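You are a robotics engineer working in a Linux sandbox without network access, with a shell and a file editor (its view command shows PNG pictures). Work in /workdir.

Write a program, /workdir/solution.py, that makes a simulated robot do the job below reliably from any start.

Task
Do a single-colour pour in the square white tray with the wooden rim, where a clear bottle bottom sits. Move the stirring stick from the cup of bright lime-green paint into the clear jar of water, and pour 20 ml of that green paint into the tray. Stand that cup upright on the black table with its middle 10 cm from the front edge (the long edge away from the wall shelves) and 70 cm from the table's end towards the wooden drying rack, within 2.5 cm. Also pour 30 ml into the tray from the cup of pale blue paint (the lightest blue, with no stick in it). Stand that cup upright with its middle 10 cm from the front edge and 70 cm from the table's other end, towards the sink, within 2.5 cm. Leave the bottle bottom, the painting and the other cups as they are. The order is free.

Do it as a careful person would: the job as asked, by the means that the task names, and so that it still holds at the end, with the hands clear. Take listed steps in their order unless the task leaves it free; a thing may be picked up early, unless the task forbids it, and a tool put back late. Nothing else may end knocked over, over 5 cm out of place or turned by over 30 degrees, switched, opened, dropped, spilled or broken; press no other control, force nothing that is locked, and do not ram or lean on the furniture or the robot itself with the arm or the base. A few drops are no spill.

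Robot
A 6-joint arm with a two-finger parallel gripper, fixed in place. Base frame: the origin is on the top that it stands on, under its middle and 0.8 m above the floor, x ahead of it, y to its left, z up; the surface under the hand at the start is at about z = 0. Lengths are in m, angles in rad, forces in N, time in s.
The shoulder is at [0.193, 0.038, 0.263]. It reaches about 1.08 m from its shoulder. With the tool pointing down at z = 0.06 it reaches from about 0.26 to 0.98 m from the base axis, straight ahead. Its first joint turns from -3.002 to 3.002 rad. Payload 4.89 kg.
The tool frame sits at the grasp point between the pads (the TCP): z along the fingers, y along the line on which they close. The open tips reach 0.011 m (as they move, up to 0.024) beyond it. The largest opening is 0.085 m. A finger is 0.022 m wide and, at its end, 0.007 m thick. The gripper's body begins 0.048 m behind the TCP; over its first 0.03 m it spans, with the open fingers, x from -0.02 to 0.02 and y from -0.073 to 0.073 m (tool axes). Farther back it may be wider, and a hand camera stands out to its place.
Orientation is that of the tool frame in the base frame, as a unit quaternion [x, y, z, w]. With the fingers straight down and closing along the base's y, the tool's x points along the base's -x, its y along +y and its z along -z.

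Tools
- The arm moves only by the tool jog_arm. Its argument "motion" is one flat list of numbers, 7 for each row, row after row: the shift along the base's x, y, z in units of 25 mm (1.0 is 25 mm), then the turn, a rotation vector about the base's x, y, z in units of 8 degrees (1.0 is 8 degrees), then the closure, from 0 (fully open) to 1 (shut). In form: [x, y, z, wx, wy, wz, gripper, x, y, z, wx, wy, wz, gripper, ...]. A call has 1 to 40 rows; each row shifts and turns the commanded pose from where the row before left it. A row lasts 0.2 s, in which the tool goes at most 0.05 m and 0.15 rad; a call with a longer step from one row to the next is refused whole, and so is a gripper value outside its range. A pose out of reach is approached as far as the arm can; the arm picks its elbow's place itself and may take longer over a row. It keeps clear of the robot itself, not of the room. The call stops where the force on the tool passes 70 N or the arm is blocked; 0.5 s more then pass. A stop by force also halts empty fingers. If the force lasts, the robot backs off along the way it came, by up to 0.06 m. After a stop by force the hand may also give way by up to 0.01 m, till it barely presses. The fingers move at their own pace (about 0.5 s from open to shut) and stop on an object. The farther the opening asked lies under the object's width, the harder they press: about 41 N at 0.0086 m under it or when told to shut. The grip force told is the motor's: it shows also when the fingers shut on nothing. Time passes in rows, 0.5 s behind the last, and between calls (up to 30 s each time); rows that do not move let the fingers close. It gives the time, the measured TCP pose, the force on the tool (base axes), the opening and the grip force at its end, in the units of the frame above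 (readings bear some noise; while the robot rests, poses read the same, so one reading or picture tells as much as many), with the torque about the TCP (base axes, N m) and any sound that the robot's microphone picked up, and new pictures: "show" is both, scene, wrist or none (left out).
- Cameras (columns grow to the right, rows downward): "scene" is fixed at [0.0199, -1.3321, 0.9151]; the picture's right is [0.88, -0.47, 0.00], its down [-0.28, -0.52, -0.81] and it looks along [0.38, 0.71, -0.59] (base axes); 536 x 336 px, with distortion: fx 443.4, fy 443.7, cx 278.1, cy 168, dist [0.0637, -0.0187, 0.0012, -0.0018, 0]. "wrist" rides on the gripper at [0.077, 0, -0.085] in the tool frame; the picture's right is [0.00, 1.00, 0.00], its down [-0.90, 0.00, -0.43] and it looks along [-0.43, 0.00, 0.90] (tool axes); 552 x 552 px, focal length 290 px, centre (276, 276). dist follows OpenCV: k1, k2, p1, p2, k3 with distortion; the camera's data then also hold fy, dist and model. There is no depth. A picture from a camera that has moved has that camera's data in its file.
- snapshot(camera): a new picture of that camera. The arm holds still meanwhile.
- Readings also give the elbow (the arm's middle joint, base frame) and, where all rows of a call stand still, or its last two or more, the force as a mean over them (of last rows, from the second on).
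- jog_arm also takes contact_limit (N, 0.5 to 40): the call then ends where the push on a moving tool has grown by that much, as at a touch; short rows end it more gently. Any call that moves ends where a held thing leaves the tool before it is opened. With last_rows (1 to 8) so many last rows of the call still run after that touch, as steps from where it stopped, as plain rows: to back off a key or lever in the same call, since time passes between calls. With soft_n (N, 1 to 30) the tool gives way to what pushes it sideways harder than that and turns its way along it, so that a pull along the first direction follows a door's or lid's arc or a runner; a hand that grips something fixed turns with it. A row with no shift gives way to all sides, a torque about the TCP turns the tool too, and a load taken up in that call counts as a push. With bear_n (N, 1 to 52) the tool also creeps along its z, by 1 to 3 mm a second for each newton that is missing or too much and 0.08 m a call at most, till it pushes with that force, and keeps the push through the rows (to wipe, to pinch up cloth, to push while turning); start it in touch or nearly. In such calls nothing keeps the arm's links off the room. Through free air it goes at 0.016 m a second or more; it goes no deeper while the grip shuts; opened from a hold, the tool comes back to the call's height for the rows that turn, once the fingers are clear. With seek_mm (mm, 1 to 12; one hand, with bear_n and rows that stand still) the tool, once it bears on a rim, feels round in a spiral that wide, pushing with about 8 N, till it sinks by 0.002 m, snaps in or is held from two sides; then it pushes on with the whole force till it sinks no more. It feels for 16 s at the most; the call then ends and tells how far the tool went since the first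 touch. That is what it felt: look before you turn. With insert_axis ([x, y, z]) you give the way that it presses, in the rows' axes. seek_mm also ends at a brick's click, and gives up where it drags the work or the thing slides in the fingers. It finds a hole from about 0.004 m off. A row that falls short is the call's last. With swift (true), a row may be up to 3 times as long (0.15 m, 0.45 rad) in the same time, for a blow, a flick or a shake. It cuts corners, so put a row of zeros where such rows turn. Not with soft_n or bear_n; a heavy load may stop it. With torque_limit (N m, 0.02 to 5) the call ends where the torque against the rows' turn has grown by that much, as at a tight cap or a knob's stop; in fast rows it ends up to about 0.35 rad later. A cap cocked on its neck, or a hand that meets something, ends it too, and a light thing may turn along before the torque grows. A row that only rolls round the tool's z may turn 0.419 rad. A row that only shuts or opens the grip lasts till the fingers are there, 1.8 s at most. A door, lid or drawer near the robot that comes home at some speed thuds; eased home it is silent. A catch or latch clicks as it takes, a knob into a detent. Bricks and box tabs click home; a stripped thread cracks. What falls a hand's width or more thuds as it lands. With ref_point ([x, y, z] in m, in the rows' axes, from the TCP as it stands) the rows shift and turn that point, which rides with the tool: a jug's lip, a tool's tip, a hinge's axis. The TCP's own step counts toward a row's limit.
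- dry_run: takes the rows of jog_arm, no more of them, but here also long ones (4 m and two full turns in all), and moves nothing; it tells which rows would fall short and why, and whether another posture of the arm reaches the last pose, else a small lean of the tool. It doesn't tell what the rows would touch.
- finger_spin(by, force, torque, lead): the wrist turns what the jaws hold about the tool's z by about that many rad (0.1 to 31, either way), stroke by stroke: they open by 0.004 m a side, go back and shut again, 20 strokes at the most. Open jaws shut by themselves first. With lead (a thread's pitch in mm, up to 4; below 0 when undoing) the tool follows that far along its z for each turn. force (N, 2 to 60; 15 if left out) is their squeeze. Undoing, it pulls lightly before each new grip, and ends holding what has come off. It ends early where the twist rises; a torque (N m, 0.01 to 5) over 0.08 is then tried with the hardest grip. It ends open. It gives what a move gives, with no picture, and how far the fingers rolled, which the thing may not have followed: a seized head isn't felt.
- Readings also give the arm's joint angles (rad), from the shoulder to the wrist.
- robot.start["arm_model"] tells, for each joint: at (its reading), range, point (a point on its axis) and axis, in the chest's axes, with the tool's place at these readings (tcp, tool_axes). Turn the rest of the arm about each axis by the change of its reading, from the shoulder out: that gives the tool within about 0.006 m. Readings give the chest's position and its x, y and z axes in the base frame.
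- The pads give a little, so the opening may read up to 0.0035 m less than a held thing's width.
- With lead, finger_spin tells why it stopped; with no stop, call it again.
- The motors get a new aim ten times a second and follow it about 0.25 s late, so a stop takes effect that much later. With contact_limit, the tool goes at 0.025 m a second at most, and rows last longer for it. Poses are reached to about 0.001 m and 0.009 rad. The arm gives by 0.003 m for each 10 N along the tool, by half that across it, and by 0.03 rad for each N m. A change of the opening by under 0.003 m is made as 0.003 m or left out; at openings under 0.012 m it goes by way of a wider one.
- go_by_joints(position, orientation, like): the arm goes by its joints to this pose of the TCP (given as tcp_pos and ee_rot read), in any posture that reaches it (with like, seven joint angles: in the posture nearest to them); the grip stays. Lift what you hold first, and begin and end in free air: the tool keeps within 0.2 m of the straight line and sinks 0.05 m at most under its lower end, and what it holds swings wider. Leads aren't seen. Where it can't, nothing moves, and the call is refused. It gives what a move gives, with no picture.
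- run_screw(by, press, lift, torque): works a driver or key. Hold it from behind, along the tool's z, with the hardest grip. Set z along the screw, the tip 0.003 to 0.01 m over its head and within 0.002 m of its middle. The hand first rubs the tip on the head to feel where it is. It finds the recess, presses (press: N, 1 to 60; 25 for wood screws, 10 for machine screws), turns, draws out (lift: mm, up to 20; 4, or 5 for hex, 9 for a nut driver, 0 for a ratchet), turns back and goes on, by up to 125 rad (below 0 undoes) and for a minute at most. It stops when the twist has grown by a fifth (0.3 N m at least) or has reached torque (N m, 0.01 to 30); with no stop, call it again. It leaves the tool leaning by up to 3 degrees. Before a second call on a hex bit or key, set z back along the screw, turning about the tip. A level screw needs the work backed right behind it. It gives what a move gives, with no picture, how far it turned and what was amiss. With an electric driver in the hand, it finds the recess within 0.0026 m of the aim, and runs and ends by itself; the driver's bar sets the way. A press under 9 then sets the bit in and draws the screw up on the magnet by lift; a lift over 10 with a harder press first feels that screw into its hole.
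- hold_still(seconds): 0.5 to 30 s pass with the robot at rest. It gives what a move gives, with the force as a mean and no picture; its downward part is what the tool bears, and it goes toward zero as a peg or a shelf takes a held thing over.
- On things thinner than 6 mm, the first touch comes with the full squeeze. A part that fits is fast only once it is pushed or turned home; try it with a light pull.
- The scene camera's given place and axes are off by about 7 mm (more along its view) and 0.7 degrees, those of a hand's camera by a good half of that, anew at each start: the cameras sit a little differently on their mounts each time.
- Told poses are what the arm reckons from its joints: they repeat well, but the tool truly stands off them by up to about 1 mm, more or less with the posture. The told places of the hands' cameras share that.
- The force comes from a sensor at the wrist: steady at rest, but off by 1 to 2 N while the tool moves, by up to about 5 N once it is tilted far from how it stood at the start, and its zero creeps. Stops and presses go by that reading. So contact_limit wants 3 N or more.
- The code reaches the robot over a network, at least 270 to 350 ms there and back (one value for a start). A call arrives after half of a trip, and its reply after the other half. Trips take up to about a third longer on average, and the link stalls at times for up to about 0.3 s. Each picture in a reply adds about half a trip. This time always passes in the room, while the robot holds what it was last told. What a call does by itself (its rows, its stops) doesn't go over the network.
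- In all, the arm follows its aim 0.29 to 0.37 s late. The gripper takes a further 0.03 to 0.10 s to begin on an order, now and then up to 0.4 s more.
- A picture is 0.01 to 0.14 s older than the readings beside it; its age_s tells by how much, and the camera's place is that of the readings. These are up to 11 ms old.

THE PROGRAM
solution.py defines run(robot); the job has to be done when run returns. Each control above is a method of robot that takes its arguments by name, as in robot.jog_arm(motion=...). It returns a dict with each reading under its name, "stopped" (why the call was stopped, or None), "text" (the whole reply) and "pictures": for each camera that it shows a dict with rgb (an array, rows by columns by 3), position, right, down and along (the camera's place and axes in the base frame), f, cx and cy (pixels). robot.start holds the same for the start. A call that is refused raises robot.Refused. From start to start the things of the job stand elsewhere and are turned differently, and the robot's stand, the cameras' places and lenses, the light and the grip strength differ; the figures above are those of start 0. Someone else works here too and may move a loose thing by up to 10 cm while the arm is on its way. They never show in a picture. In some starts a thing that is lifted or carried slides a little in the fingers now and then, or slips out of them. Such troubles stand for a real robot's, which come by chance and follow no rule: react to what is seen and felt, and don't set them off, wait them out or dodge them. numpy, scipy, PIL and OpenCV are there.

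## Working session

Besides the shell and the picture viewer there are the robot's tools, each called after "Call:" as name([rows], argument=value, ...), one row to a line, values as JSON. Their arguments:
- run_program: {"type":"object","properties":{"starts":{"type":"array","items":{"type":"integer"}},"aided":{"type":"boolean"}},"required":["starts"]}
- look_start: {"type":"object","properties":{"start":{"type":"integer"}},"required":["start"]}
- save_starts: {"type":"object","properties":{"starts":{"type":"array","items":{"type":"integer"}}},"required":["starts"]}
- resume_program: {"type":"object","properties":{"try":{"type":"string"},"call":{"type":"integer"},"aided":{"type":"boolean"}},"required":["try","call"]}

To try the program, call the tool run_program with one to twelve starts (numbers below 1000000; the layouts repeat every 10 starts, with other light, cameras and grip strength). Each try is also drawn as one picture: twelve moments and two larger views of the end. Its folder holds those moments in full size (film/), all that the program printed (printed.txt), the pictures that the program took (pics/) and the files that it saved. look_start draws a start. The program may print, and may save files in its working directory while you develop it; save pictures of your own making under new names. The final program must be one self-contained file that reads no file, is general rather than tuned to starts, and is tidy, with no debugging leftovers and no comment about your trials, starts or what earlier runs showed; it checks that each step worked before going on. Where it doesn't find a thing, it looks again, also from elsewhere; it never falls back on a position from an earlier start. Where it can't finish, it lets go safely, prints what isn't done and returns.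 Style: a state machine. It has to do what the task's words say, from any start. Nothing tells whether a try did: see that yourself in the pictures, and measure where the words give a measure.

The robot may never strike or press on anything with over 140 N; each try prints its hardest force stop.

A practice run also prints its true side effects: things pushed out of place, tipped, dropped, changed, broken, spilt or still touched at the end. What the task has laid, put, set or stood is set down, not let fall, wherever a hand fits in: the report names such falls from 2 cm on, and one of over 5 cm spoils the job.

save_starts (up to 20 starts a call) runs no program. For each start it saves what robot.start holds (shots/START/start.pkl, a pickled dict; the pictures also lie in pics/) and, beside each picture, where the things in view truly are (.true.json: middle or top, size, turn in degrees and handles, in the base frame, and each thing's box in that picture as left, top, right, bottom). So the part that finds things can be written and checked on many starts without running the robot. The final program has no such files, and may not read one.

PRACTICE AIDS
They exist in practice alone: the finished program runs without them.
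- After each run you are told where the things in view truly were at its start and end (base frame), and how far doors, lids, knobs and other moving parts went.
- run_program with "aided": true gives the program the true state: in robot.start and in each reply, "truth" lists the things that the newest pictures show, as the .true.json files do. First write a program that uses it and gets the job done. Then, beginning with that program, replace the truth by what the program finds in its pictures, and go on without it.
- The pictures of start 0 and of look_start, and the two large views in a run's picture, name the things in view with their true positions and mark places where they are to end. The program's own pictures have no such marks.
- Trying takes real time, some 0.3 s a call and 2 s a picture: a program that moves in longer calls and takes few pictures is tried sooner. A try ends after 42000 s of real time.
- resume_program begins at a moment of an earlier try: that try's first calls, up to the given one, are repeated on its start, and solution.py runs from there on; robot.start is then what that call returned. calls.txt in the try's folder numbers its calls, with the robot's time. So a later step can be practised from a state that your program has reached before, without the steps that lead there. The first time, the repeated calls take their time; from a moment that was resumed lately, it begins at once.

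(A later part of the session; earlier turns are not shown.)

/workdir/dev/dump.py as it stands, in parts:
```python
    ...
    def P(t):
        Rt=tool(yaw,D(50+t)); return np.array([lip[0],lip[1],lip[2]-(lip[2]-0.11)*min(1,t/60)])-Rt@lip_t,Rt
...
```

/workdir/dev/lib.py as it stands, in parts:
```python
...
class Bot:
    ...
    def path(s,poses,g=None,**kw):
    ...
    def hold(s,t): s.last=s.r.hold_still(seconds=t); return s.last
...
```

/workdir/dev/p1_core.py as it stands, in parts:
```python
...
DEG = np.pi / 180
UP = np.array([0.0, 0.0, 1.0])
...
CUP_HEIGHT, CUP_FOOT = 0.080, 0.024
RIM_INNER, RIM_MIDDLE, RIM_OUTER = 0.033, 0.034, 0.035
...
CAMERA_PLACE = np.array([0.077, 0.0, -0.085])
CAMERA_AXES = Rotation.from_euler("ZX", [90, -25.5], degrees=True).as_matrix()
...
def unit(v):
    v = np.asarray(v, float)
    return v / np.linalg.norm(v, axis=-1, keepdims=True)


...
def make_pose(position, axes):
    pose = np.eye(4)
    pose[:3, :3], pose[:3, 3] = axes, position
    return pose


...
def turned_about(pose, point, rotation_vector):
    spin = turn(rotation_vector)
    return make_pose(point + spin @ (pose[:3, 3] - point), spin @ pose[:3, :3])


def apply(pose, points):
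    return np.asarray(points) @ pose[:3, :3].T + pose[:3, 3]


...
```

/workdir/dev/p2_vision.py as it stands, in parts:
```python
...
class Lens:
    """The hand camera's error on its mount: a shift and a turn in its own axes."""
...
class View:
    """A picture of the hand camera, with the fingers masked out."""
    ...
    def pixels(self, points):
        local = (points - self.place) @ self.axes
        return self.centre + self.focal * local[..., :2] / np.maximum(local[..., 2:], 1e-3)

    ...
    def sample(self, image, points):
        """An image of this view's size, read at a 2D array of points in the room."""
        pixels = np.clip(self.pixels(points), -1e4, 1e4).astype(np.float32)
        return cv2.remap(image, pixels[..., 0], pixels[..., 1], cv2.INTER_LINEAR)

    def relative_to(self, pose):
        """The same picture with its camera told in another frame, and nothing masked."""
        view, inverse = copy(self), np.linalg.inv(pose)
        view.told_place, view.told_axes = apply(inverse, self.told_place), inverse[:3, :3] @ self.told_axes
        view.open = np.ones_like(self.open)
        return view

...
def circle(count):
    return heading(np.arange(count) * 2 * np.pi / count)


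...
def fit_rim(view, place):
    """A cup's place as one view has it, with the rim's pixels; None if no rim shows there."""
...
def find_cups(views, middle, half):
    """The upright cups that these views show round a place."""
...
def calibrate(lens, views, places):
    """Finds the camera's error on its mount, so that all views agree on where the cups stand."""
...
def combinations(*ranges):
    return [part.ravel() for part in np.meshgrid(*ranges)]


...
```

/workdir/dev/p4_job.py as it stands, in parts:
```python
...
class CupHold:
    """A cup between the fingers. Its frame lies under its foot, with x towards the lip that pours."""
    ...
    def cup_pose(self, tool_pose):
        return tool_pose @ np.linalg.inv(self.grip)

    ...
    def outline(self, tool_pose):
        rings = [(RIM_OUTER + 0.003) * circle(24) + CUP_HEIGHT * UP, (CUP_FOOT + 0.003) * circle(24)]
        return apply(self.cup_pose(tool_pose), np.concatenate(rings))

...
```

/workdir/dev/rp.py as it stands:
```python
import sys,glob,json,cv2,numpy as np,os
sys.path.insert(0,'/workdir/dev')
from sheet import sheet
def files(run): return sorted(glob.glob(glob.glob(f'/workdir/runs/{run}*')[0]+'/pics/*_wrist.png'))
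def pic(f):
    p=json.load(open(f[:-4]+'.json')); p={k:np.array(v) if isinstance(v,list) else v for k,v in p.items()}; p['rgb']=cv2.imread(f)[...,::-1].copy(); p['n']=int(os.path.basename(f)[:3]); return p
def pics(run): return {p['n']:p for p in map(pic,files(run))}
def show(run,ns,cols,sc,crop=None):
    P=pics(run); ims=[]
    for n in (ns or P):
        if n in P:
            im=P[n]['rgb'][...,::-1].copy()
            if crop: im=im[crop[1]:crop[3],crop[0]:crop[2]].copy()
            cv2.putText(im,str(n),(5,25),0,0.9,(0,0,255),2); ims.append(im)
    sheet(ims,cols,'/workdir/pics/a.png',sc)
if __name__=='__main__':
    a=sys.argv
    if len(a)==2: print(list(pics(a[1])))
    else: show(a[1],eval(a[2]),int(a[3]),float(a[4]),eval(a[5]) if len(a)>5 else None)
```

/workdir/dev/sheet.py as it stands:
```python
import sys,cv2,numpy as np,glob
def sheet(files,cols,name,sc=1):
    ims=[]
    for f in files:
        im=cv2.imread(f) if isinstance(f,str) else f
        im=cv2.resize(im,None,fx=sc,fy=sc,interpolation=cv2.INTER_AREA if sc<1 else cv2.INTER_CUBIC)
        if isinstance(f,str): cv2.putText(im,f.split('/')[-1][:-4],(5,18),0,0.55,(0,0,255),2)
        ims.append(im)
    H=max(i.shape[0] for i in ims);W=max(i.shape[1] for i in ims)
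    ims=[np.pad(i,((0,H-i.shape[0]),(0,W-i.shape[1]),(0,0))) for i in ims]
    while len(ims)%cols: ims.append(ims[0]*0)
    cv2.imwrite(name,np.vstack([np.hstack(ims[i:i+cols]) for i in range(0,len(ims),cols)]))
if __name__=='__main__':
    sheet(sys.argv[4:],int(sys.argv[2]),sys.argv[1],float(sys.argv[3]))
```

View /workdir/pics/a.png

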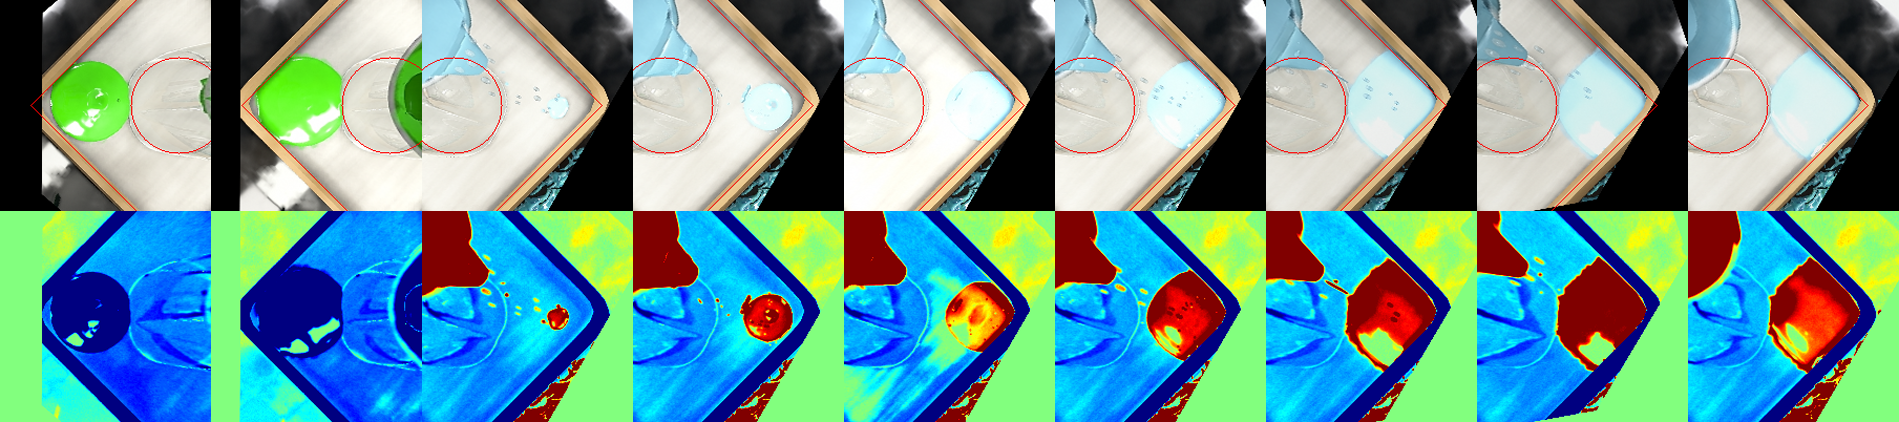

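```bash
cd /workdir; cat > dev/t_level.py <<'E'
import sys;sys.path.insert(0,'/workdir/dev')
from rp import *
from p4_job import *
np.set_printoptions(precision=1,suppress=True,linewidth=200)
RB,RT,ZF=0.0235,0.033,0.002
def lens_for(P):
    lens=Lens(); V=[View(P[n],lens) for n in list(P)[1:10]]
    cups=find_cups(V[:5],np.array([.6,-.25]),.7); calibrate(lens,V,[c.place for c in cups]); return lens
def tool_pose(v):
    ax=v.told_axes@CAMERA_AXES.T
    return make_pose(v.told_place-ax@CAMERA_PLACE,ax)
class Edges:
    def __init__(s,view,blur):
        im=cv2.GaussianBlur(np.log(view.rgb+25),(0,0),blur); s.view=view
        gx,gy=cv2.Sobel(im,cv2.CV_32F,1,0)/8*blur,cv2.Sobel(im,cv2.CV_32F,0,1)/8*blur
        s.t=np.dstack([(gx*gx).mean(2),(gx*gy).mean(2),(gy*gy).mean(2)])
    def along(s,curves,soft):
        px=s.view.pixels(curves).astype(np.float32); t=np.roll(px,1,-2)-np.roll(px,-1,-2); L=np.linalg.norm(t,axis=-1)+1e-6; t=t/L[...,None]
        T=cv2.remap(s.t,px[...,0],px[...,1],cv2.INTER_LINEAR)
        g=np.sqrt(np.maximum(T[...,0]*t[...,1]**2-2*T[...,1]*t[...,0]*t[...,1]+T[...,2]*t[...,0]**2,0))
        return (g/(g+soft)*L).sum(-1)/L.sum(-1)
def rim(view,cup):
    loc=view.relative_to(cup); best=np.zeros(3)
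    for blur,step,n in ((2.0,0.0015,7),(1.0,0.0004,4)):
        E=Edges(loc,blur); r=np.arange(-n,n+1)*step; o=best+np.column_stack(combinations(r,r,1.5*r))
        sc=sum(E.along(o[:,None]+CUP_HEIGHT*UP+R*circle(48),0.05) for R in (RIM_INNER,RIM_OUTER))/2
        best=o[sc.argmax()]
    return best,sc.max()
def surface(up,level):
    "outline and volume for plane up.p=level (cup axes)"
    c=circle(64); lo=RB*c+ZF*UP; hi=RT*c+CUP_HEIGHT*UP
    t=(level[:,None]-lo@up)/((hi-lo)@up+1e-9); pts=lo+np.clip(t,0,1)[...,None]*(hi-lo)
    dry=(lo@up>level[:,None]); lat=unit(up*[1,1,0]); k=np.linalg.norm(up[:2])
    pts=np.where(dry[...,None],lo-((lo@up-level[:,None])/k)[...,None]*lat,pts)
    pts=np.where((~dry&(t<0))[...,None],hi,pts)
    z=ZF+(np.arange(100)+.5)/100*(CUP_HEIGHT-ZF); r=RB+(RT-RB)*(z-ZF)/(CUP_HEIGHT-ZF)
    cc=np.clip(-(level[:,None]-z*up[2])/k/r,-1,1)
    return pts,(r*r*(np.arccos(cc)-cc*np.sqrt(1-cc*cc))).mean(1)*(CUP_HEIGHT-ZF)*1e6
def fit(view,cup,pivots):
    E=Edges(view,1.0); out=[]
    for pv in pivots:
        C=turned_about(cup,apply(cup,CUP_HEIGHT*UP),pv*cup[:3,1]); up=C[2,:3]
        base=(RB*np.array([1,0,0])+ZF*UP)@up; level=base+np.arange(0.002,0.05,0.0001)
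        pts,vol=surface(up,level); sc=E.along(apply(C,pts),0.02); i=sc.argmax(); out.append((sc[i],vol[i],pv/DEG,apply(C,pts[i])))
    return max(out,key=lambda o:o[0])
if __name__=='__main__':
    run=sys.argv[1]; P=pics(run); lens=lens_for(P); ims=[]
    for n in eval(sys.argv[2]):
        if n not in P: continue
        v=View(P[n],lens,.062); hold=CupHold(50*DEG); cup=hold.cup_pose(tool_pose(v)); o,s=rim(v,cup)
        cup=cup@make_pose(o,np.eye(3)); tilt=np.arccos(cup[2,2])/DEG
        f=fit(v,cup,np.arange(-4,4.1,.5)*DEG); f0=fit(v,cup,[0])
        print(n,'tilt %.1f'%tilt,o*1000,'%.2f'%s,'| free %.2f V %.1f pivot %.1f'%f[:3],'| fixed %.2f V %.1f'%f0[:2])
        im=cv2.resize(P[n]['rgb'][...,::-1].copy(),None,fx=2,fy=2)
        for p in v.pixels(f[3]): cv2.circle(im,(int(2*p[0]+1),int(2*p[1]+1)),1,(0,0,255),-1)
        ims.append(im[470:850,380:720])
    sheet(ims[::max(1,len(ims)//10)][:10],5,'/workdir/pics/a.png',1)
E
python dev/t_level.py 011 'range(200,276)'
```

```text
202 tilt 0.3 [-0.4  1.5 -0.6] 0.58 | free 0.70 V 54.4 pivot 0.0 | fixed 0.70 V 54.4
204 tilt 0.2 [-0.3  0.4  0.6] 0.58 | free 0.75 V 45.7 pivot 0.0 | fixed 0.75 V 45.7
206 tilt 0.2 [-0.8  0.7  0.6] 0.57 | free 0.71 V 42.7 pivot -2.0 | fixed 0.69 V 45.7
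210 tilt 0.2 [-0.7  0.8  1.2] 0.57 | free 0.72 V 52.6 pivot -0.5 | fixed 0.68 V 42.3
213 tilt 48.2 [-1.9  1.6 -1.7] 0.54 | free 0.65 V 61.0 pivot -4.0 | fixed 0.61 V 61.5
215 tilt 51.0 [-0.3 -0.4 -0.5] 0.54 | free 0.64 V 53.7 pivot -4.0 | fixed 0.60 V 53.2
217 tilt 54.1 [-0.3 -0.4 -1.1] 0.55 | free 0.58 V 54.2 pivot -1.0 | fixed 0.56 V 52.9
219 tilt 56.8 [-0.3 -0.4 -1.1] 0.56 | free 0.59 V 120.6 pivot -4.0 | fixed 0.55 V 52.5
221 tilt 58.3 [-0.3 -0.4 -0.5] 0.56 | free 0.60 V 125.1 pivot -3.0 | fixed 0.56 V 84.7
223 tilt 59.8 [-0.3 -0.4 -0.5] 0.55 | free 0.60 V 125.6 pivot -4.0 | fixed 0.57 V 87.1
226 tilt 61.4 [-0.3 -0.4 -0.5] 0.54 | free 0.60 V 129.0 pivot -4.0 | fixed 0.54 V 113.1
228 tilt 62.9 [-0.4 -0.4 -0.6] 0.54 | free 0.57 V 126.5 pivot -4.0 | fixed 0.51 V 118.2
230 tilt 64.4 [-1.5  1.5 -0.6] 0.55 | free 0.58 V 135.8 pivot -3.5 | fixed 0.54 V 49.5
232 tilt 65.9 [-1.6  1.2 -1.2] 0.54 | free 0.57 V 52.3 pivot -1.5 | fixed 0.55 V 48.4
234 tilt 67.6 [-0.4 -0.4 -0.6] 0.54 | free 0.63 V 139.3 pivot -3.5 | fixed 0.60 V 124.1
236 tilt 69.1 [-1.6  1.6 -1.2] 0.54 | free 0.58 V 131.8 pivot -3.0 | fixed 0.55 V 36.6
238 tilt 70.0 [-1.5  0.4 -2.9] 0.53 | free 0.60 V 39.2 pivot -2.0 | fixed 0.60 V 35.7
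240 tilt 70.0 [-1.2  1.2 -1.8] 0.53 | free 0.61 V 39.3 pivot -2.5 | fixed 0.59 V 128.1
242 tilt 70.4 [-1.5  1.2 -1.1] 0.54 | free 0.60 V 128.3 pivot -1.5 | fixed 0.59 V 127.2
244 tilt 71.4 [-1.5  1.5 -0.6] 0.55 | free 0.61 V 37.0 pivot -3.0 | fixed 0.57 V 138.4
246 tilt 72.5 [-1.9  1.6 -1.1] 0.55 | free 0.58 V 139.5 pivot -2.5 | fixed 0.55 V 122.7
248 tilt 73.0 [-1.1  1.1 -1.8] 0.53 | free 0.60 V 29.7 pivot -2.5 | fixed 0.58 V 25.2
251 tilt 73.9 [-0.4  0.4  0. ] 0.53 | free 0.70 V 24.1 pivot -0.5 | fixed 0.70 V 23.8
253 tilt 74.4 [-1.9  1.6 -1.1] 0.54 | free 0.56 V 141.2 pivot -2.0 | fixed 0.55 V 137.1
255 tilt 75.5 [-0.4 -0.4 -0.6] 0.53 | free 0.71 V 21.9 pivot -1.0 | fixed 0.69 V 20.3
257 tilt 76.4 [-0.4  0.4  0. ] 0.53 | free 0.72 V 17.5 pivot -0.5 | fixed 0.72 V 18.1
259 tilt 76.9 [-1.5  0.4 -2.9] 0.53 | free 0.65 V 17.2 pivot -1.5 | fixed 0.59 V 15.4
261 tilt 77.9 [-1.5  0.4 -2.9] 0.53 | free 0.66 V 14.2 pivot -1.0 | fixed 0.64 V 13.1
263 tilt 77.9 [-1.5  0.4 -2.9] 0.53 | free 0.65 V 13.6 pivot -1.5 | fixed 0.57 V 11.7
265 tilt 78.9 [-1.5  0.4 -2.9] 0.53 | free 0.70 V 11.7 pivot -1.5 | fixed 0.66 V 10.2
268 tilt 63.9 [-0.3 -0.4 -0.5] 0.56 | free 0.63 V 133.8 pivot -3.0 | fixed 0.60 V 128.9
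272 tilt 0.1 [-0.7  0.4  0.6] 0.57 | free 0.75 V 13.1 pivot -1.5 | fixed 0.71 V 4.1
275 tilt 0.2 [-0.3  0.7  0.6] 0.59 | free 0.76 V 7.0 pivot -2.0 | fixed 0.71 V 4.1
```

View /workdir/pics/a.png

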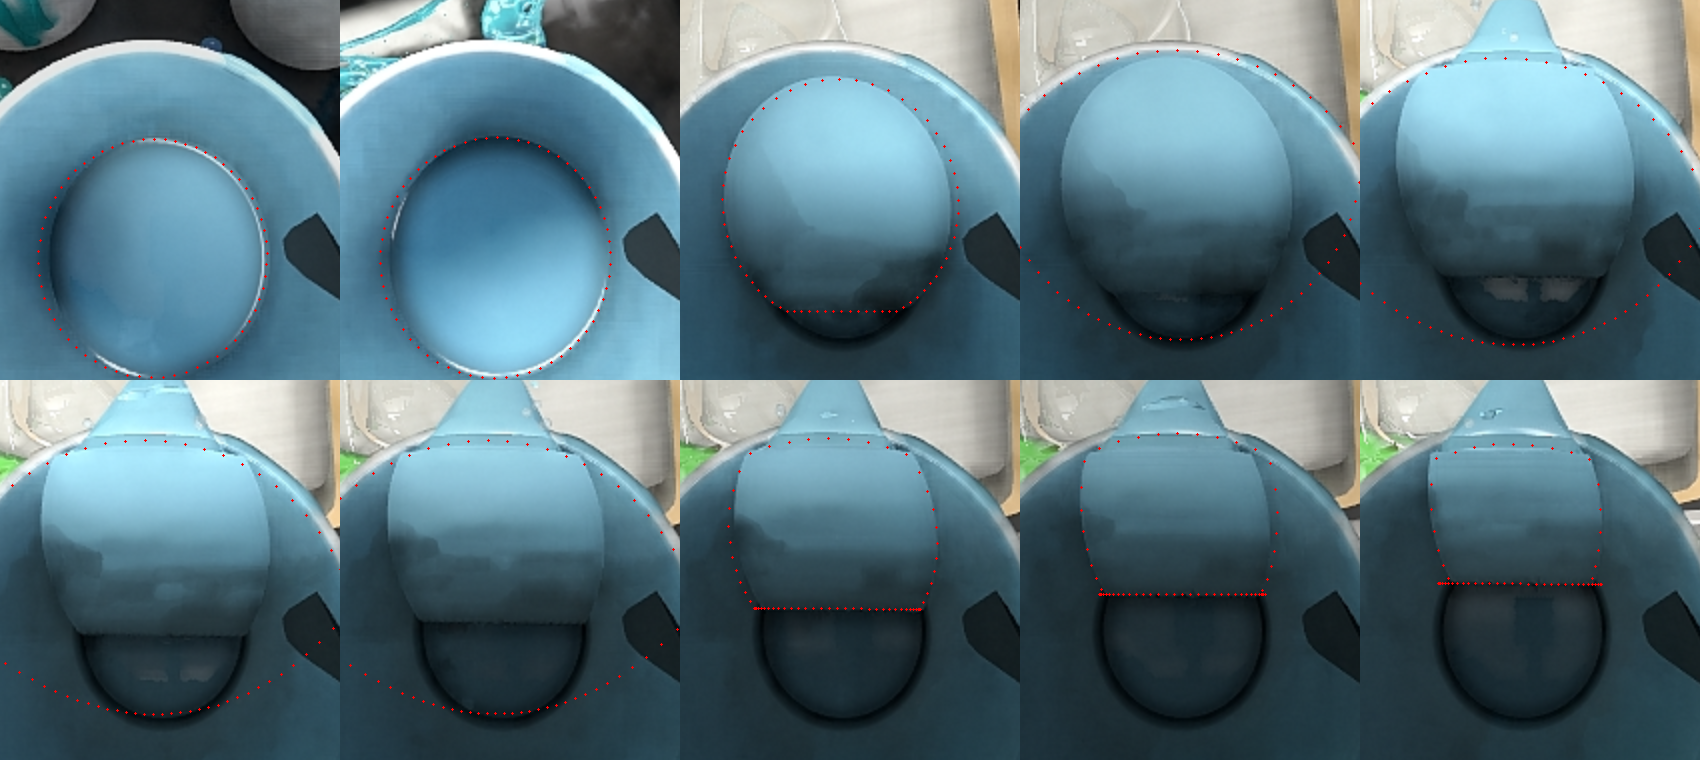

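```bash
cd /workdir
python - <<'E'
s=open('dev/t_level.py').read()
s=s.replace("def along(s,curves,soft):","def along(s,curves,soft,w=1):").replace("return (g/(g+soft)*L).sum(-1)/L.sum(-1)","return (g/(g+soft)*L*w).sum(-1)/((L*w).sum(-1)+1e-6)")
s=s.replace("sc=E.along(apply(C,pts),0.02);","sc=E.along(apply(C,pts),0.02,pts[...,2]<0.066)*(vol<90);")
open('dev/t_level.py','w').write(s)
E
python dev/t_level.py 011 'range(118,186)' | cut -c1-110
```

```text
118 tilt 0.1 [ 0.   0.4 -2.9] 0.73 | free 0.82 V 39.0 pivot -0.5 | fixed 0.81 V 39.0
121 tilt 0.2 [ 0.1  0.4 -2.7] 0.73 | free 0.83 V 38.5 pivot -0.5 | fixed 0.82 V 37.4
123 tilt 0.2 [ 0.   0.4 -2.9] 0.73 | free 0.79 V 41.4 pivot -1.0 | fixed 0.78 V 35.7
125 tilt 0.2 [ 0.   0.4 -2.9] 0.73 | free 0.76 V 45.0 pivot -0.5 | fixed 0.76 V 47.4
129 tilt 47.9 [-1.1  0.4 -2.9] 0.69 | free 0.81 V 40.9 pivot 1.0 | fixed 0.80 V 40.0
131 tilt 50.9 [-1.1  0.4 -2.9] 0.68 | free 0.76 V 42.4 pivot 0.0 | fixed 0.76 V 42.4
133 tilt 53.9 [-1.1  0.4 -2.9] 0.67 | free 0.74 V 38.4 pivot 2.0 | fixed 0.72 V 37.6
135 tilt 57.0 [-1.2  0.4 -2.9] 0.66 | free 0.78 V 39.0 pivot 3.5 | fixed 0.73 V 39.6
137 tilt 58.4 [-1.2  0.4 -2.9] 0.66 | free 0.81 V 39.8 pivot 4.0 | fixed 0.73 V 42.4
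139 tilt 59.9 [-1.2  0.4 -2.9] 0.66 | free 0.76 V 42.2 pivot 4.0 | fixed 0.68 V 51.5
141 tilt 61.3 [-1.2  0.4 -2.9] 0.65 | free 0.69 V 39.7 pivot 4.0 | fixed 0.65 V 54.6
144 tilt 62.9 [-1.2  0.4 -2.9] 0.66 | free 0.81 V 36.9 pivot 3.5 | fixed 0.77 V 43.1
146 tilt 64.1 [-1.2  0.4 -2.9] 0.67 | free 0.84 V 38.7 pivot 4.0 | fixed 0.77 V 46.9
148 tilt 66.0 [-1.2  0.4 -2.9] 0.67 | free 0.77 V 42.7 pivot 4.0 | fixed 0.69 V 51.1
150 tilt 67.4 [-1.1  0.4 -2.9] 0.67 | free 0.72 V 49.5 pivot 3.5 | fixed 0.69 V 56.6
152 tilt 68.7 [-1.2  0.4 -2.9] 0.68 | free 0.84 V 40.2 pivot 2.5 | fixed 0.77 V 45.0
154 tilt 70.6 [-1.1  0.4 -3.5] 0.68 | free 0.83 V 42.6 pivot 4.0 | fixed 0.76 V 50.2
156 tilt 71.7 [-1.1  0.4 -3.5] 0.67 | free 0.82 V 42.5 pivot 4.0 | fixed 0.72 V 52.7
158 tilt 73.6 [-1.1  0.4 -2.9] 0.67 | free 0.75 V 46.9 pivot 4.0 | fixed 0.69 V 57.9
161 tilt 74.7 [-1.5  0.4 -3.5] 0.65 | free 0.81 V 38.2 pivot 4.0 | fixed 0.77 V 36.2
163 tilt 74.7 [-1.5  0.8 -3.9] 0.66 | free 0.87 V 42.5 pivot -2.0 | fixed 0.85 V 36.2
165 tilt 75.0 [-1.1  0.4 -2.9] 0.66 | free 0.88 V 28.8 pivot 2.0 | fixed 0.87 V 31.9
167 tilt 75.0 [-1.5  0.8 -3.9] 0.66 | free 0.88 V 28.3 pivot 0.5 | fixed 0.88 V 29.0
169 tilt 75.9 [-1.5  0.4 -3.3] 0.67 | free 0.84 V 29.7 pivot 0.5 | fixed 0.84 V 30.3
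171 tilt 76.5 [-1.5  0.8 -3.9] 0.65 | free 0.82 V 24.8 pivot 1.0 | fixed 0.82 V 25.4
173 tilt 77.2 [-1.5  0.8 -3.9] 0.66 | free 0.86 V 23.5 pivot 1.0 | fixed 0.86 V 25.1
175 tilt 77.9 [-1.5  0.4 -3.5] 0.65 | free 0.82 V 24.6 pivot 2.5 | fixed 0.79 V 28.0
179 tilt 63.1 [-1.2  0.4 -3.5] 0.66 | free 0.70 V 40.5 pivot -0.5 | fixed 0.70 V 40.2
182 tilt 0.2 [ 0.4  0.8 -2.9] 0.73 | free 0.84 V 22.1 pivot 0.5 | fixed 0.84 V 21.7
185 tilt 0.1 [ 0.4  0.4 -2.9] 0.73 | free 0.86 V 21.6 pivot 0.5 | fixed 0.86 V 20.0
```

View /workdir/pics/a.png

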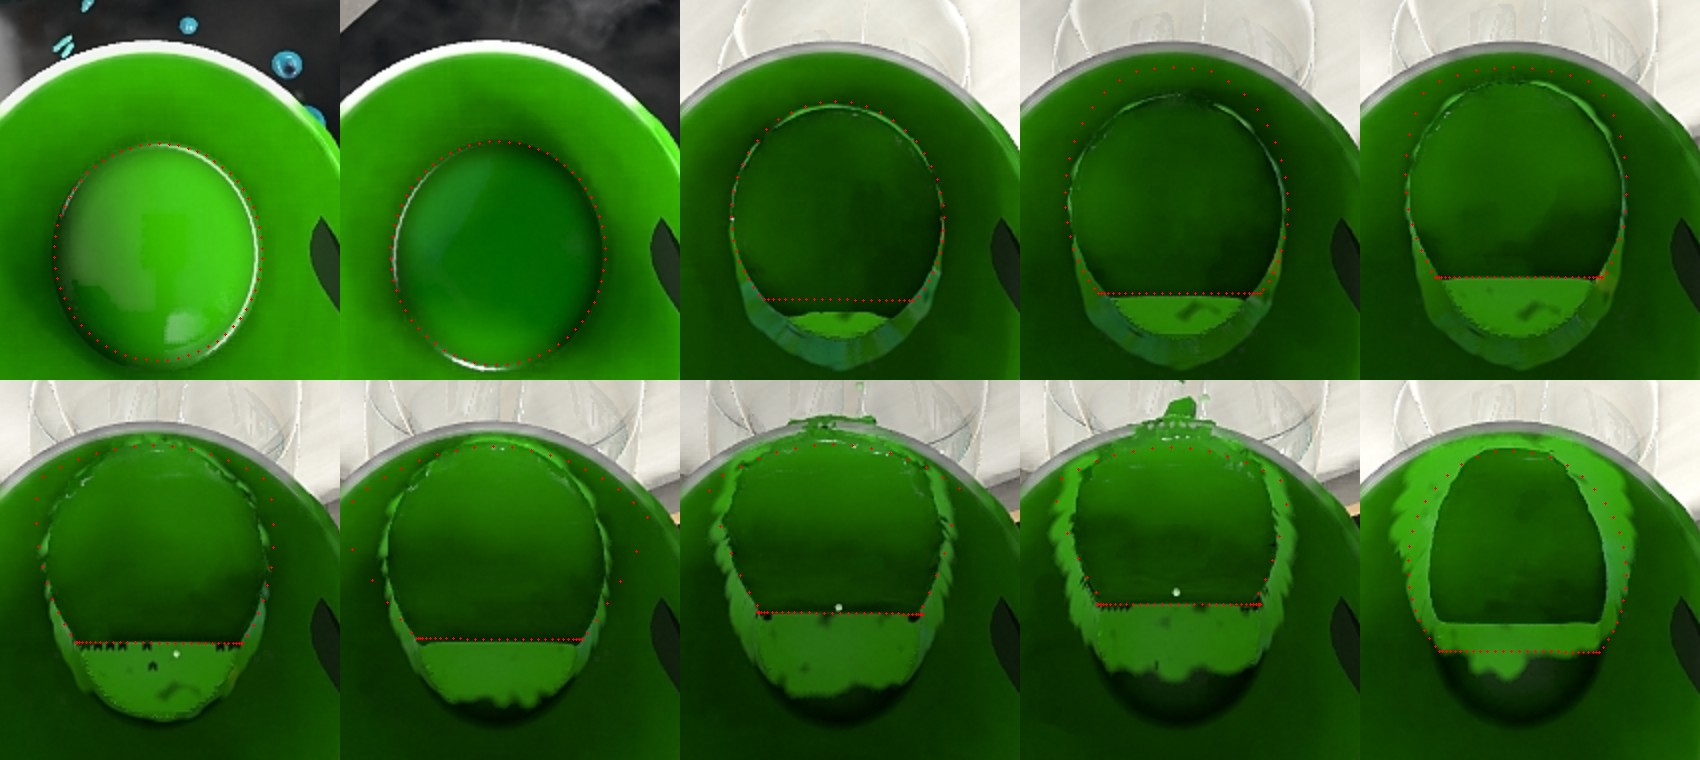

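```bash
cd /workdir; cat > /tmp/a.py <<'E'
import sys;sys.path.insert(0,'/workdir/dev')
from t_level import *
P=pics('011'); lens=lens_for(P); ims=[]
for n,c in ((118,(.563,-.076,0)),(202,(.924,-.4515,0))):
    v=View(P[n],lens,.062); c=np.array(c); print(tool_pose(v)[:3,3]*1000,v.place*1000)
    r=np.arange(.028,.040,.0001)
    im=v.sample(v.rgb,c+CUP_HEIGHT*UP+r[:,None,None]*circle(720))
    im=np.ascontiguousarray(im[...,::-1].astype(np.uint8))
    for R in (.032,.033,.034,.035): im[int(round((R-.028)/.0001)),::6]=(0,0,255)
    ims.append(im)
for n in (213,240,165):
    v=View(P[n],lens,.062); cup=CupHold(50*DEG).cup_pose(tool_pose(v))
    im=v.sample(v.rgb,apply(cup,CUP_HEIGHT*UP+r[:,None,None]*circle(720)))
    im=np.ascontiguousarray(im[...,::-1].astype(np.uint8))
    for R in (.032,.033,.034,.035): im[int(round((R-.028)/.0001)),::6]=(0,0,255)
    ims.append(im)
sheet(ims,1,'/workdir/pics/a.png',1.5)
E
python /tmp/a.py
```

```text
[565.7 -79.6  59.8] [566.1 -85.4 171.1]
[ 924.4 -452.3   60.1] [ 923.4 -457.6  171.4]
```

View /workdir/pics/a.png

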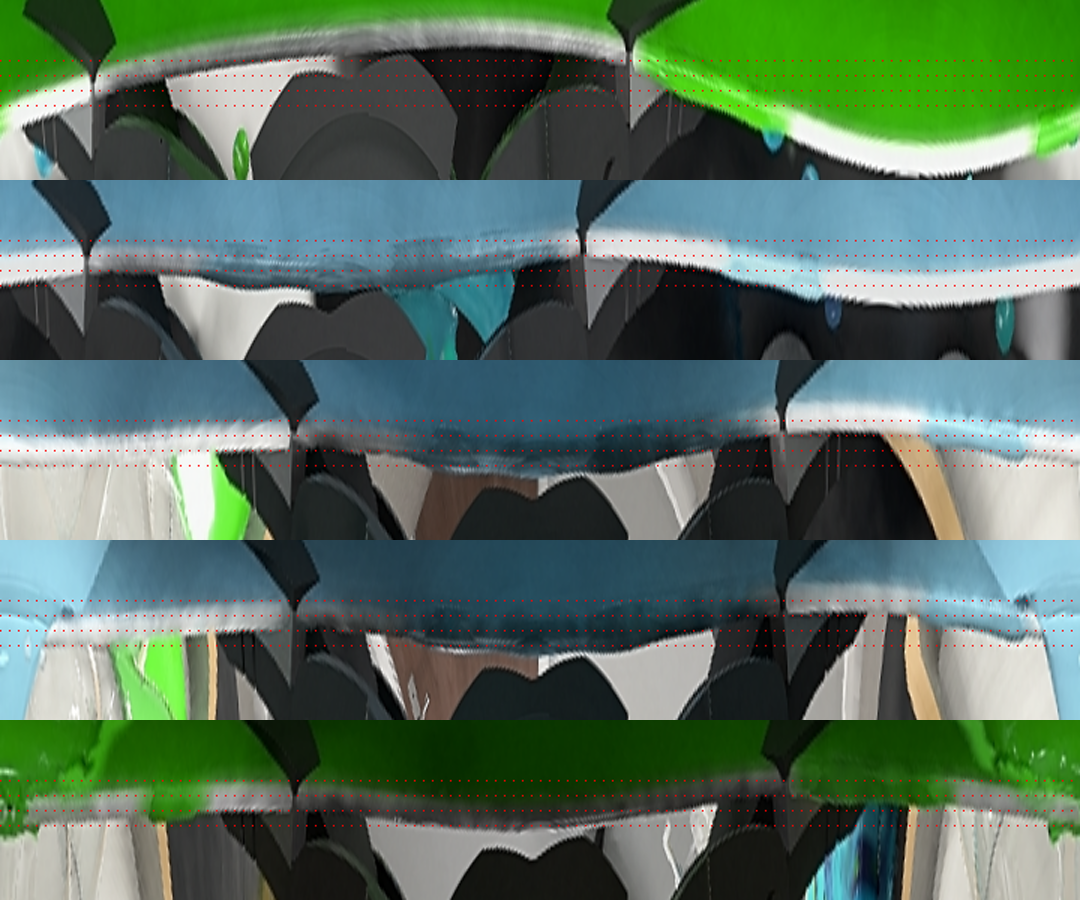

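```bash
cd /workdir
cat > /tmp/a.py <<'E'
import sys;sys.path.insert(0,'/workdir/dev')
from t_level import *
P=pics('011'); lens=lens_for(P); ims=[]; print([n for n in P if 110<n<120 or 192<n<203 or n>275])
r=np.arange(.028,.040,.0001)
for n,c in ((114,(.5657,-.0796,0)),(197,(.924,-.4515,0)),(195,(.924,-.4515,0)),(281,(.670,-.744,0))):
    v=View(P[n],lens); c=fit_rim(v,np.array(c))[0]; print(v.place*1000,c*1000)
    im=v.sample(v.rgb,c+CUP_HEIGHT*UP+r[:,None,None]*circle(720)); w=im.min(2).mean(1)
    d=np.gradient(w); print(n,'peak',r[w.argmax()]*1000,'inner',r[d.argmax()]*1000,'outer',r[d.argmin()]*1000)
E
python /tmp/a.py
```

```text
[112, 114, 118, 193, 195, 197, 202, 281]
[566.  -85.9 260.8] [565.7 -79.1   0. ]
114 peak 34.499999999999964 inner 33.39999999999997 outer 35.299999999999955
[ 923.6 -459.4  260.7] [ 924.2 -452.3    0. ]
197 peak 34.799999999999955 inner 33.499999999999964 outer 35.49999999999996
[ 918.7 -368.   269.1] [ 923.9 -453.1    0. ]
195 peak 34.599999999999966 inner 33.29999999999997 outer 35.69999999999995
[ 667.6 -749.6  271.4] [ 670.1 -745.2    0. ]
281 peak 34.69999999999996 inner 33.39999999999997 outer 35.59999999999995
```

```bash
cd /workdir; sed -i 's/RIM_INNER, RIM_MIDDLE, RIM_OUTER = .*/RIM_INNER, RIM_MIDDLE, RIM_OUTER = 0.0335, 0.0345, 0.0355/' dev/p1_core.py
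cat > dev/t_level.py <<'E'
import sys;sys.path.insert(0,'/workdir/dev')
from rp import *
from p4_job import *
from scipy.optimize import minimize
np.set_printoptions(precision=1,suppress=True,linewidth=200)
def lens_for(P):
    lens=Lens(); V=[View(P[n],lens) for n in list(P)[1:10]]
    cups=find_cups(V[:5],np.array([.6,-.25]),.7); calibrate(lens,V,[c.place for c in cups]); return lens
def tool_pose(v):
    ax=v.told_axes@CAMERA_AXES.T
    return make_pose(v.told_place-ax@CAMERA_PLACE,ax)
class Edges:
    def __init__(s,view,blur):
        im=cv2.GaussianBlur(np.log(view.rgb+25),(0,0),blur); s.view=view
        gx,gy=cv2.Sobel(im,cv2.CV_32F,1,0)/8*blur,cv2.Sobel(im,cv2.CV_32F,0,1)/8*blur
        s.t=np.dstack([(gx*gx).mean(2),(gx*gy).mean(2),(gy*gy).mean(2)])
    def along(s,curves,soft,w=1):
        px=s.view.pixels(curves).astype(np.float32); t=np.roll(px,1,-2)-np.roll(px,-1,-2); L=np.linalg.norm(t,axis=-1)+1e-6; t=t/L[...,None]
        T=cv2.remap(s.t,px[...,0],px[...,1],cv2.INTER_LINEAR)
        g=np.sqrt(np.maximum(T[...,0]*t[...,1]**2-2*T[...,1]*t[...,0]*t[...,1]+T[...,2]*t[...,0]**2,0))
        return (g/(g+soft)*L*w).sum(-1)/((L*w).sum(-1)+1e-6)
def rim(view,cup):
    loc=view.relative_to(cup); best=np.array([0,0,0,.93])
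    for blur,step,ns in ((2.5,0.0018,(6,2,5,0)),(1.2,0.0006,(3,2,3,2)),(0.8,0.0002,(3,2,3,2))):
        E=Edges(loc,blur); o=best+np.column_stack(combinations(*[np.arange(-n,n+1)*step*k for n,k in zip(ns,(1,1,2,25))]))
        ring=circle(48)*np.column_stack([1+0*o[:,3],o[:,3],0*o[:,3]])[:,None]
        sc=sum(E.along(o[:,None,:3]+CUP_HEIGHT*UP+R*ring,0.05) for R in (RIM_INNER,RIM_OUTER))/2
        best=o[sc.argmax()]
    return best[:3],best[3],sc.max()
G=dict(RB=0.0235,RT=0.0335,ZF=0.002,KB=0.0)
def surface(up,level,k):
    RB,RT,ZF=G['RB'],G['RT'],G['ZF']; kb=1-(1-k)*G['KB']
    c=circle(72); lo=RB*c*[1,kb,1]+ZF*UP; hi=RT*c*[1,k,1]+CUP_HEIGHT*UP
    t=(level[:,None]-lo@up)/((hi-lo)@up+1e-9); pts=lo+np.clip(t,0,1)[...,None]*(hi-lo)
    dry=(lo@up>level[:,None]); lat=unit(up*[1,1,0]); kk=np.linalg.norm(up[:2])
    pts=np.where(dry[...,None],lo-((lo@up-level[:,None])/kk)[...,None]*lat,pts)
    f=(np.arange(100)+.5)/100; z=ZF+f*(CUP_HEIGHT-ZF); r=RB+(RT-RB)*f
    cc=np.clip(-(level[:,None]-z*up[2])/kk/r,-1,1)
    return pts,(r*r*(np.arccos(cc)-cc*np.sqrt(1-cc*cc))).mean(1)*(CUP_HEIGHT-ZF)*1e6,lo,dry
def fit(E,cup,k,pivots,rolls=[0]):
    out=[]
    for pv in pivots:
      for rl in rolls:
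        C=turned_about(cup,apply(cup,CUP_HEIGHT*UP),pv*cup[:3,1]+rl*cup[:3,0]); up=C[2,:3]
        base=(G['RB']*np.array([1,0,0])+G['ZF']*UP)@up; level=base+np.arange(0.004,0.045,0.0001)
        pts,vol,lo,dry=surface(up,level,k); sc=E.along(apply(C,pts),0.02,pts[...,2]<0.07)*(vol<90); i=sc.argmax(); out.append((sc[i],vol[i],pv/DEG,rl/DEG,apply(C,pts[i]),apply(C,lo)))
    return max(out,key=lambda o:o[0])
if __name__=='__main__':
    run=sys.argv[1]; P=pics(run); lens=lens_for(P); ims=[]; print(lens.error*1000)
    for n in eval(sys.argv[2]):
        if n not in P: continue
        v=View(P[n],lens,.062); hold=CupHold(50*DEG); cup=hold.cup_pose(tool_pose(v)); o,k,s=rim(v,cup)
        cup=cup@make_pose(o,np.eye(3)); tilt=np.arccos(cup[2,2])/DEG; E=Edges(v,0.8)
        f=fit(E,cup,k,np.arange(-3,3.1,.5)*DEG,np.arange(-1.5,1.6,.5)*DEG); f0=fit(E,cup,k,[0])
        print(n,'tilt %.1f'%tilt,o*1000,'k %.3f %.2f'%(k,s),'| free %.2f V %.1f pivot %.1f roll %.1f'%f[:4],'| fixed %.2f V %.1f'%f0[:2])
        im=cv2.resize(P[n]['rgb'][...,::-1].copy(),None,fx=2,fy=2)
        for q,col in ((f[4],(0,0,255)),(f[5],(0,255,255))):
            for p in v.pixels(q): cv2.circle(im,(int(2*p[0]+1.5),int(2*p[1]+1.5)),1,col,-1)
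        ims.append(im[470:850,380:720])
    sheet(ims[::max(1,len(ims)//10)][:10],5,'/workdir/pics/a.png',1)
E
python dev/t_level.py 011 'range(200,276)'
```

```text
[ 2.8  0.1  3.  -5.4  0.7 -6.3]
202 tilt 0.3 [-0.6  0.4  0.4] k 0.935 0.65 | free 0.71 V 48.7 pivot -0.5 roll 0.0 | fixed 0.69 V 49.5
204 tilt 0.2 [-0.6  0.4  0.4] k 0.935 0.63 | free 0.74 V 49.5 pivot -0.5 roll 0.0 | fixed 0.73 V 47.7
206 tilt 0.2 [-0.6  0.4  0.4] k 0.935 0.63 | free 0.72 V 49.9 pivot 0.5 roll -0.5 | fixed 0.70 V 49.5
210 tilt 0.2 [-0.6  0.4  0.4] k 0.935 0.63 | free 0.73 V 53.0 pivot -0.5 roll -0.5 | fixed 0.68 V 53.0
213 tilt 48.2 [-0.8  0.4  0. ] k 0.940 0.57 | free 0.73 V 52.3 pivot -1.0 roll -0.5 | fixed 0.71 V 54.2
215 tilt 51.0 [-0.6  0.4  0.4] k 0.940 0.57 | free 0.71 V 52.4 pivot -3.0 roll -0.5 | fixed 0.69 V 53.2
217 tilt 54.1 [-1.   0.6  0.4] k 0.940 0.58 | free 0.64 V 51.7 pivot 2.5 roll -0.5 | fixed 0.64 V 53.0
219 tilt 56.8 [-1.   0.4  0.4] k 0.940 0.58 | free 0.64 V 51.4 pivot 0.0 roll 0.0 | fixed 0.64 V 51.4
221 tilt 58.3 [-1.   0.6  0.4] k 0.940 0.59 | free 0.64 V 51.1 pivot 0.5 roll -0.5 | fixed 0.62 V 52.0
223 tilt 59.8 [-1.   0.6  0.4] k 0.940 0.58 | free 0.64 V 51.1 pivot 0.0 roll -0.5 | fixed 0.63 V 51.1
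226 tilt 61.4 [-0.6  0.4  1.2] k 0.930 0.58 | free 0.67 V 51.3 pivot 0.0 roll 0.0 | fixed 0.67 V 51.3
228 tilt 62.9 [-0.6  0.4  1.2] k 0.930 0.57 | free 0.67 V 50.0 pivot 0.0 roll 0.0 | fixed 0.67 V 50.0
230 tilt 64.4 [-0.6  0.4  1.2] k 0.930 0.57 | free 0.68 V 48.3 pivot 1.5 roll 0.0 | fixed 0.67 V 51.0
232 tilt 65.9 [-0.6  0.4  1.2] k 0.925 0.56 | free 0.71 V 49.7 pivot -0.5 roll -0.5 | fixed 0.68 V 49.0
234 tilt 67.6 [-1.   0.6  0.8] k 0.940 0.57 | free 0.71 V 47.3 pivot -2.0 roll -1.0 | fixed 0.62 V 45.4
236 tilt 69.1 [-1.   0.6  0.8] k 0.940 0.57 | free 0.74 V 38.5 pivot 1.0 roll -1.0 | fixed 0.69 V 41.1
238 tilt 70.0 [-0.8  0.6  1.2] k 0.935 0.57 | free 0.75 V 37.0 pivot 0.0 roll -1.0 | fixed 0.67 V 36.6
240 tilt 70.0 [-0.8  0.6  1.6] k 0.930 0.58 | free 0.72 V 35.1 pivot 0.0 roll -1.0 | fixed 0.65 V 35.9
242 tilt 70.4 [-0.8  0.6  1.2] k 0.935 0.57 | free 0.73 V 34.3 pivot -0.5 roll -1.0 | fixed 0.64 V 34.2
244 tilt 71.4 [-0.8  0.6  1.6] k 0.930 0.57 | free 0.73 V 30.3 pivot 1.0 roll -1.0 | fixed 0.66 V 31.8
246 tilt 72.5 [-1.   0.6  1.2] k 0.935 0.57 | free 0.74 V 29.4 pivot -0.5 roll -1.0 | fixed 0.66 V 29.0
248 tilt 73.0 [-0.8  0.6  1.6] k 0.930 0.57 | free 0.72 V 26.1 pivot 0.0 roll -1.0 | fixed 0.66 V 26.1
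251 tilt 73.9 [-0.8  0.6  1.6] k 0.930 0.57 | free 0.74 V 24.6 pivot 0.5 roll -1.0 | fixed 0.68 V 24.3
253 tilt 74.4 [-0.8  0.6  1.6] k 0.930 0.57 | free 0.77 V 22.9 pivot -0.5 roll -1.0 | fixed 0.72 V 22.2
255 tilt 75.5 [-0.8  0.6  1.6] k 0.930 0.56 | free 0.75 V 20.8 pivot -0.5 roll -1.0 | fixed 0.71 V 19.8
257 tilt 76.4 [-0.8  0.6  1.6] k 0.930 0.56 | free 0.75 V 18.6 pivot -0.5 roll -1.0 | fixed 0.70 V 17.6
259 tilt 76.9 [-0.8  0.6  1.6] k 0.930 0.56 | free 0.68 V 16.5 pivot 0.0 roll -0.5 | fixed 0.67 V 16.5
261 tilt 77.9 [-0.8  0.6  1.6] k 0.930 0.56 | free 0.69 V 14.4 pivot 0.0 roll -0.5 | fixed 0.68 V 14.4
263 tilt 77.9 [-0.6  0.4  1.2] k 0.930 0.56 | free 0.69 V 13.8 pivot 0.0 roll -0.5 | fixed 0.66 V 12.7
265 tilt 78.9 [-0.8  0.4  1.6] k 0.925 0.54 | free 0.70 V 10.8 pivot 1.5 roll 0.5 | fixed 0.68 V 11.9
268 tilt 63.9 [-1.   0.6  0.4] k 0.940 0.59 | free 0.63 V 13.6 pivot -2.5 roll -1.0 | fixed 0.54 V 15.2
272 tilt 0.1 [-0.6  0.4  0.4] k 0.935 0.62 | free 0.76 V 13.8 pivot -1.5 roll -0.5 | fixed 0.69 V 6.9
275 tilt 0.2 [-0.4  0.4  0.4] k 0.935 0.64 | free 0.78 V 12.1 pivot -1.5 roll -0.5 | fixed 0.66 V 6.9
```

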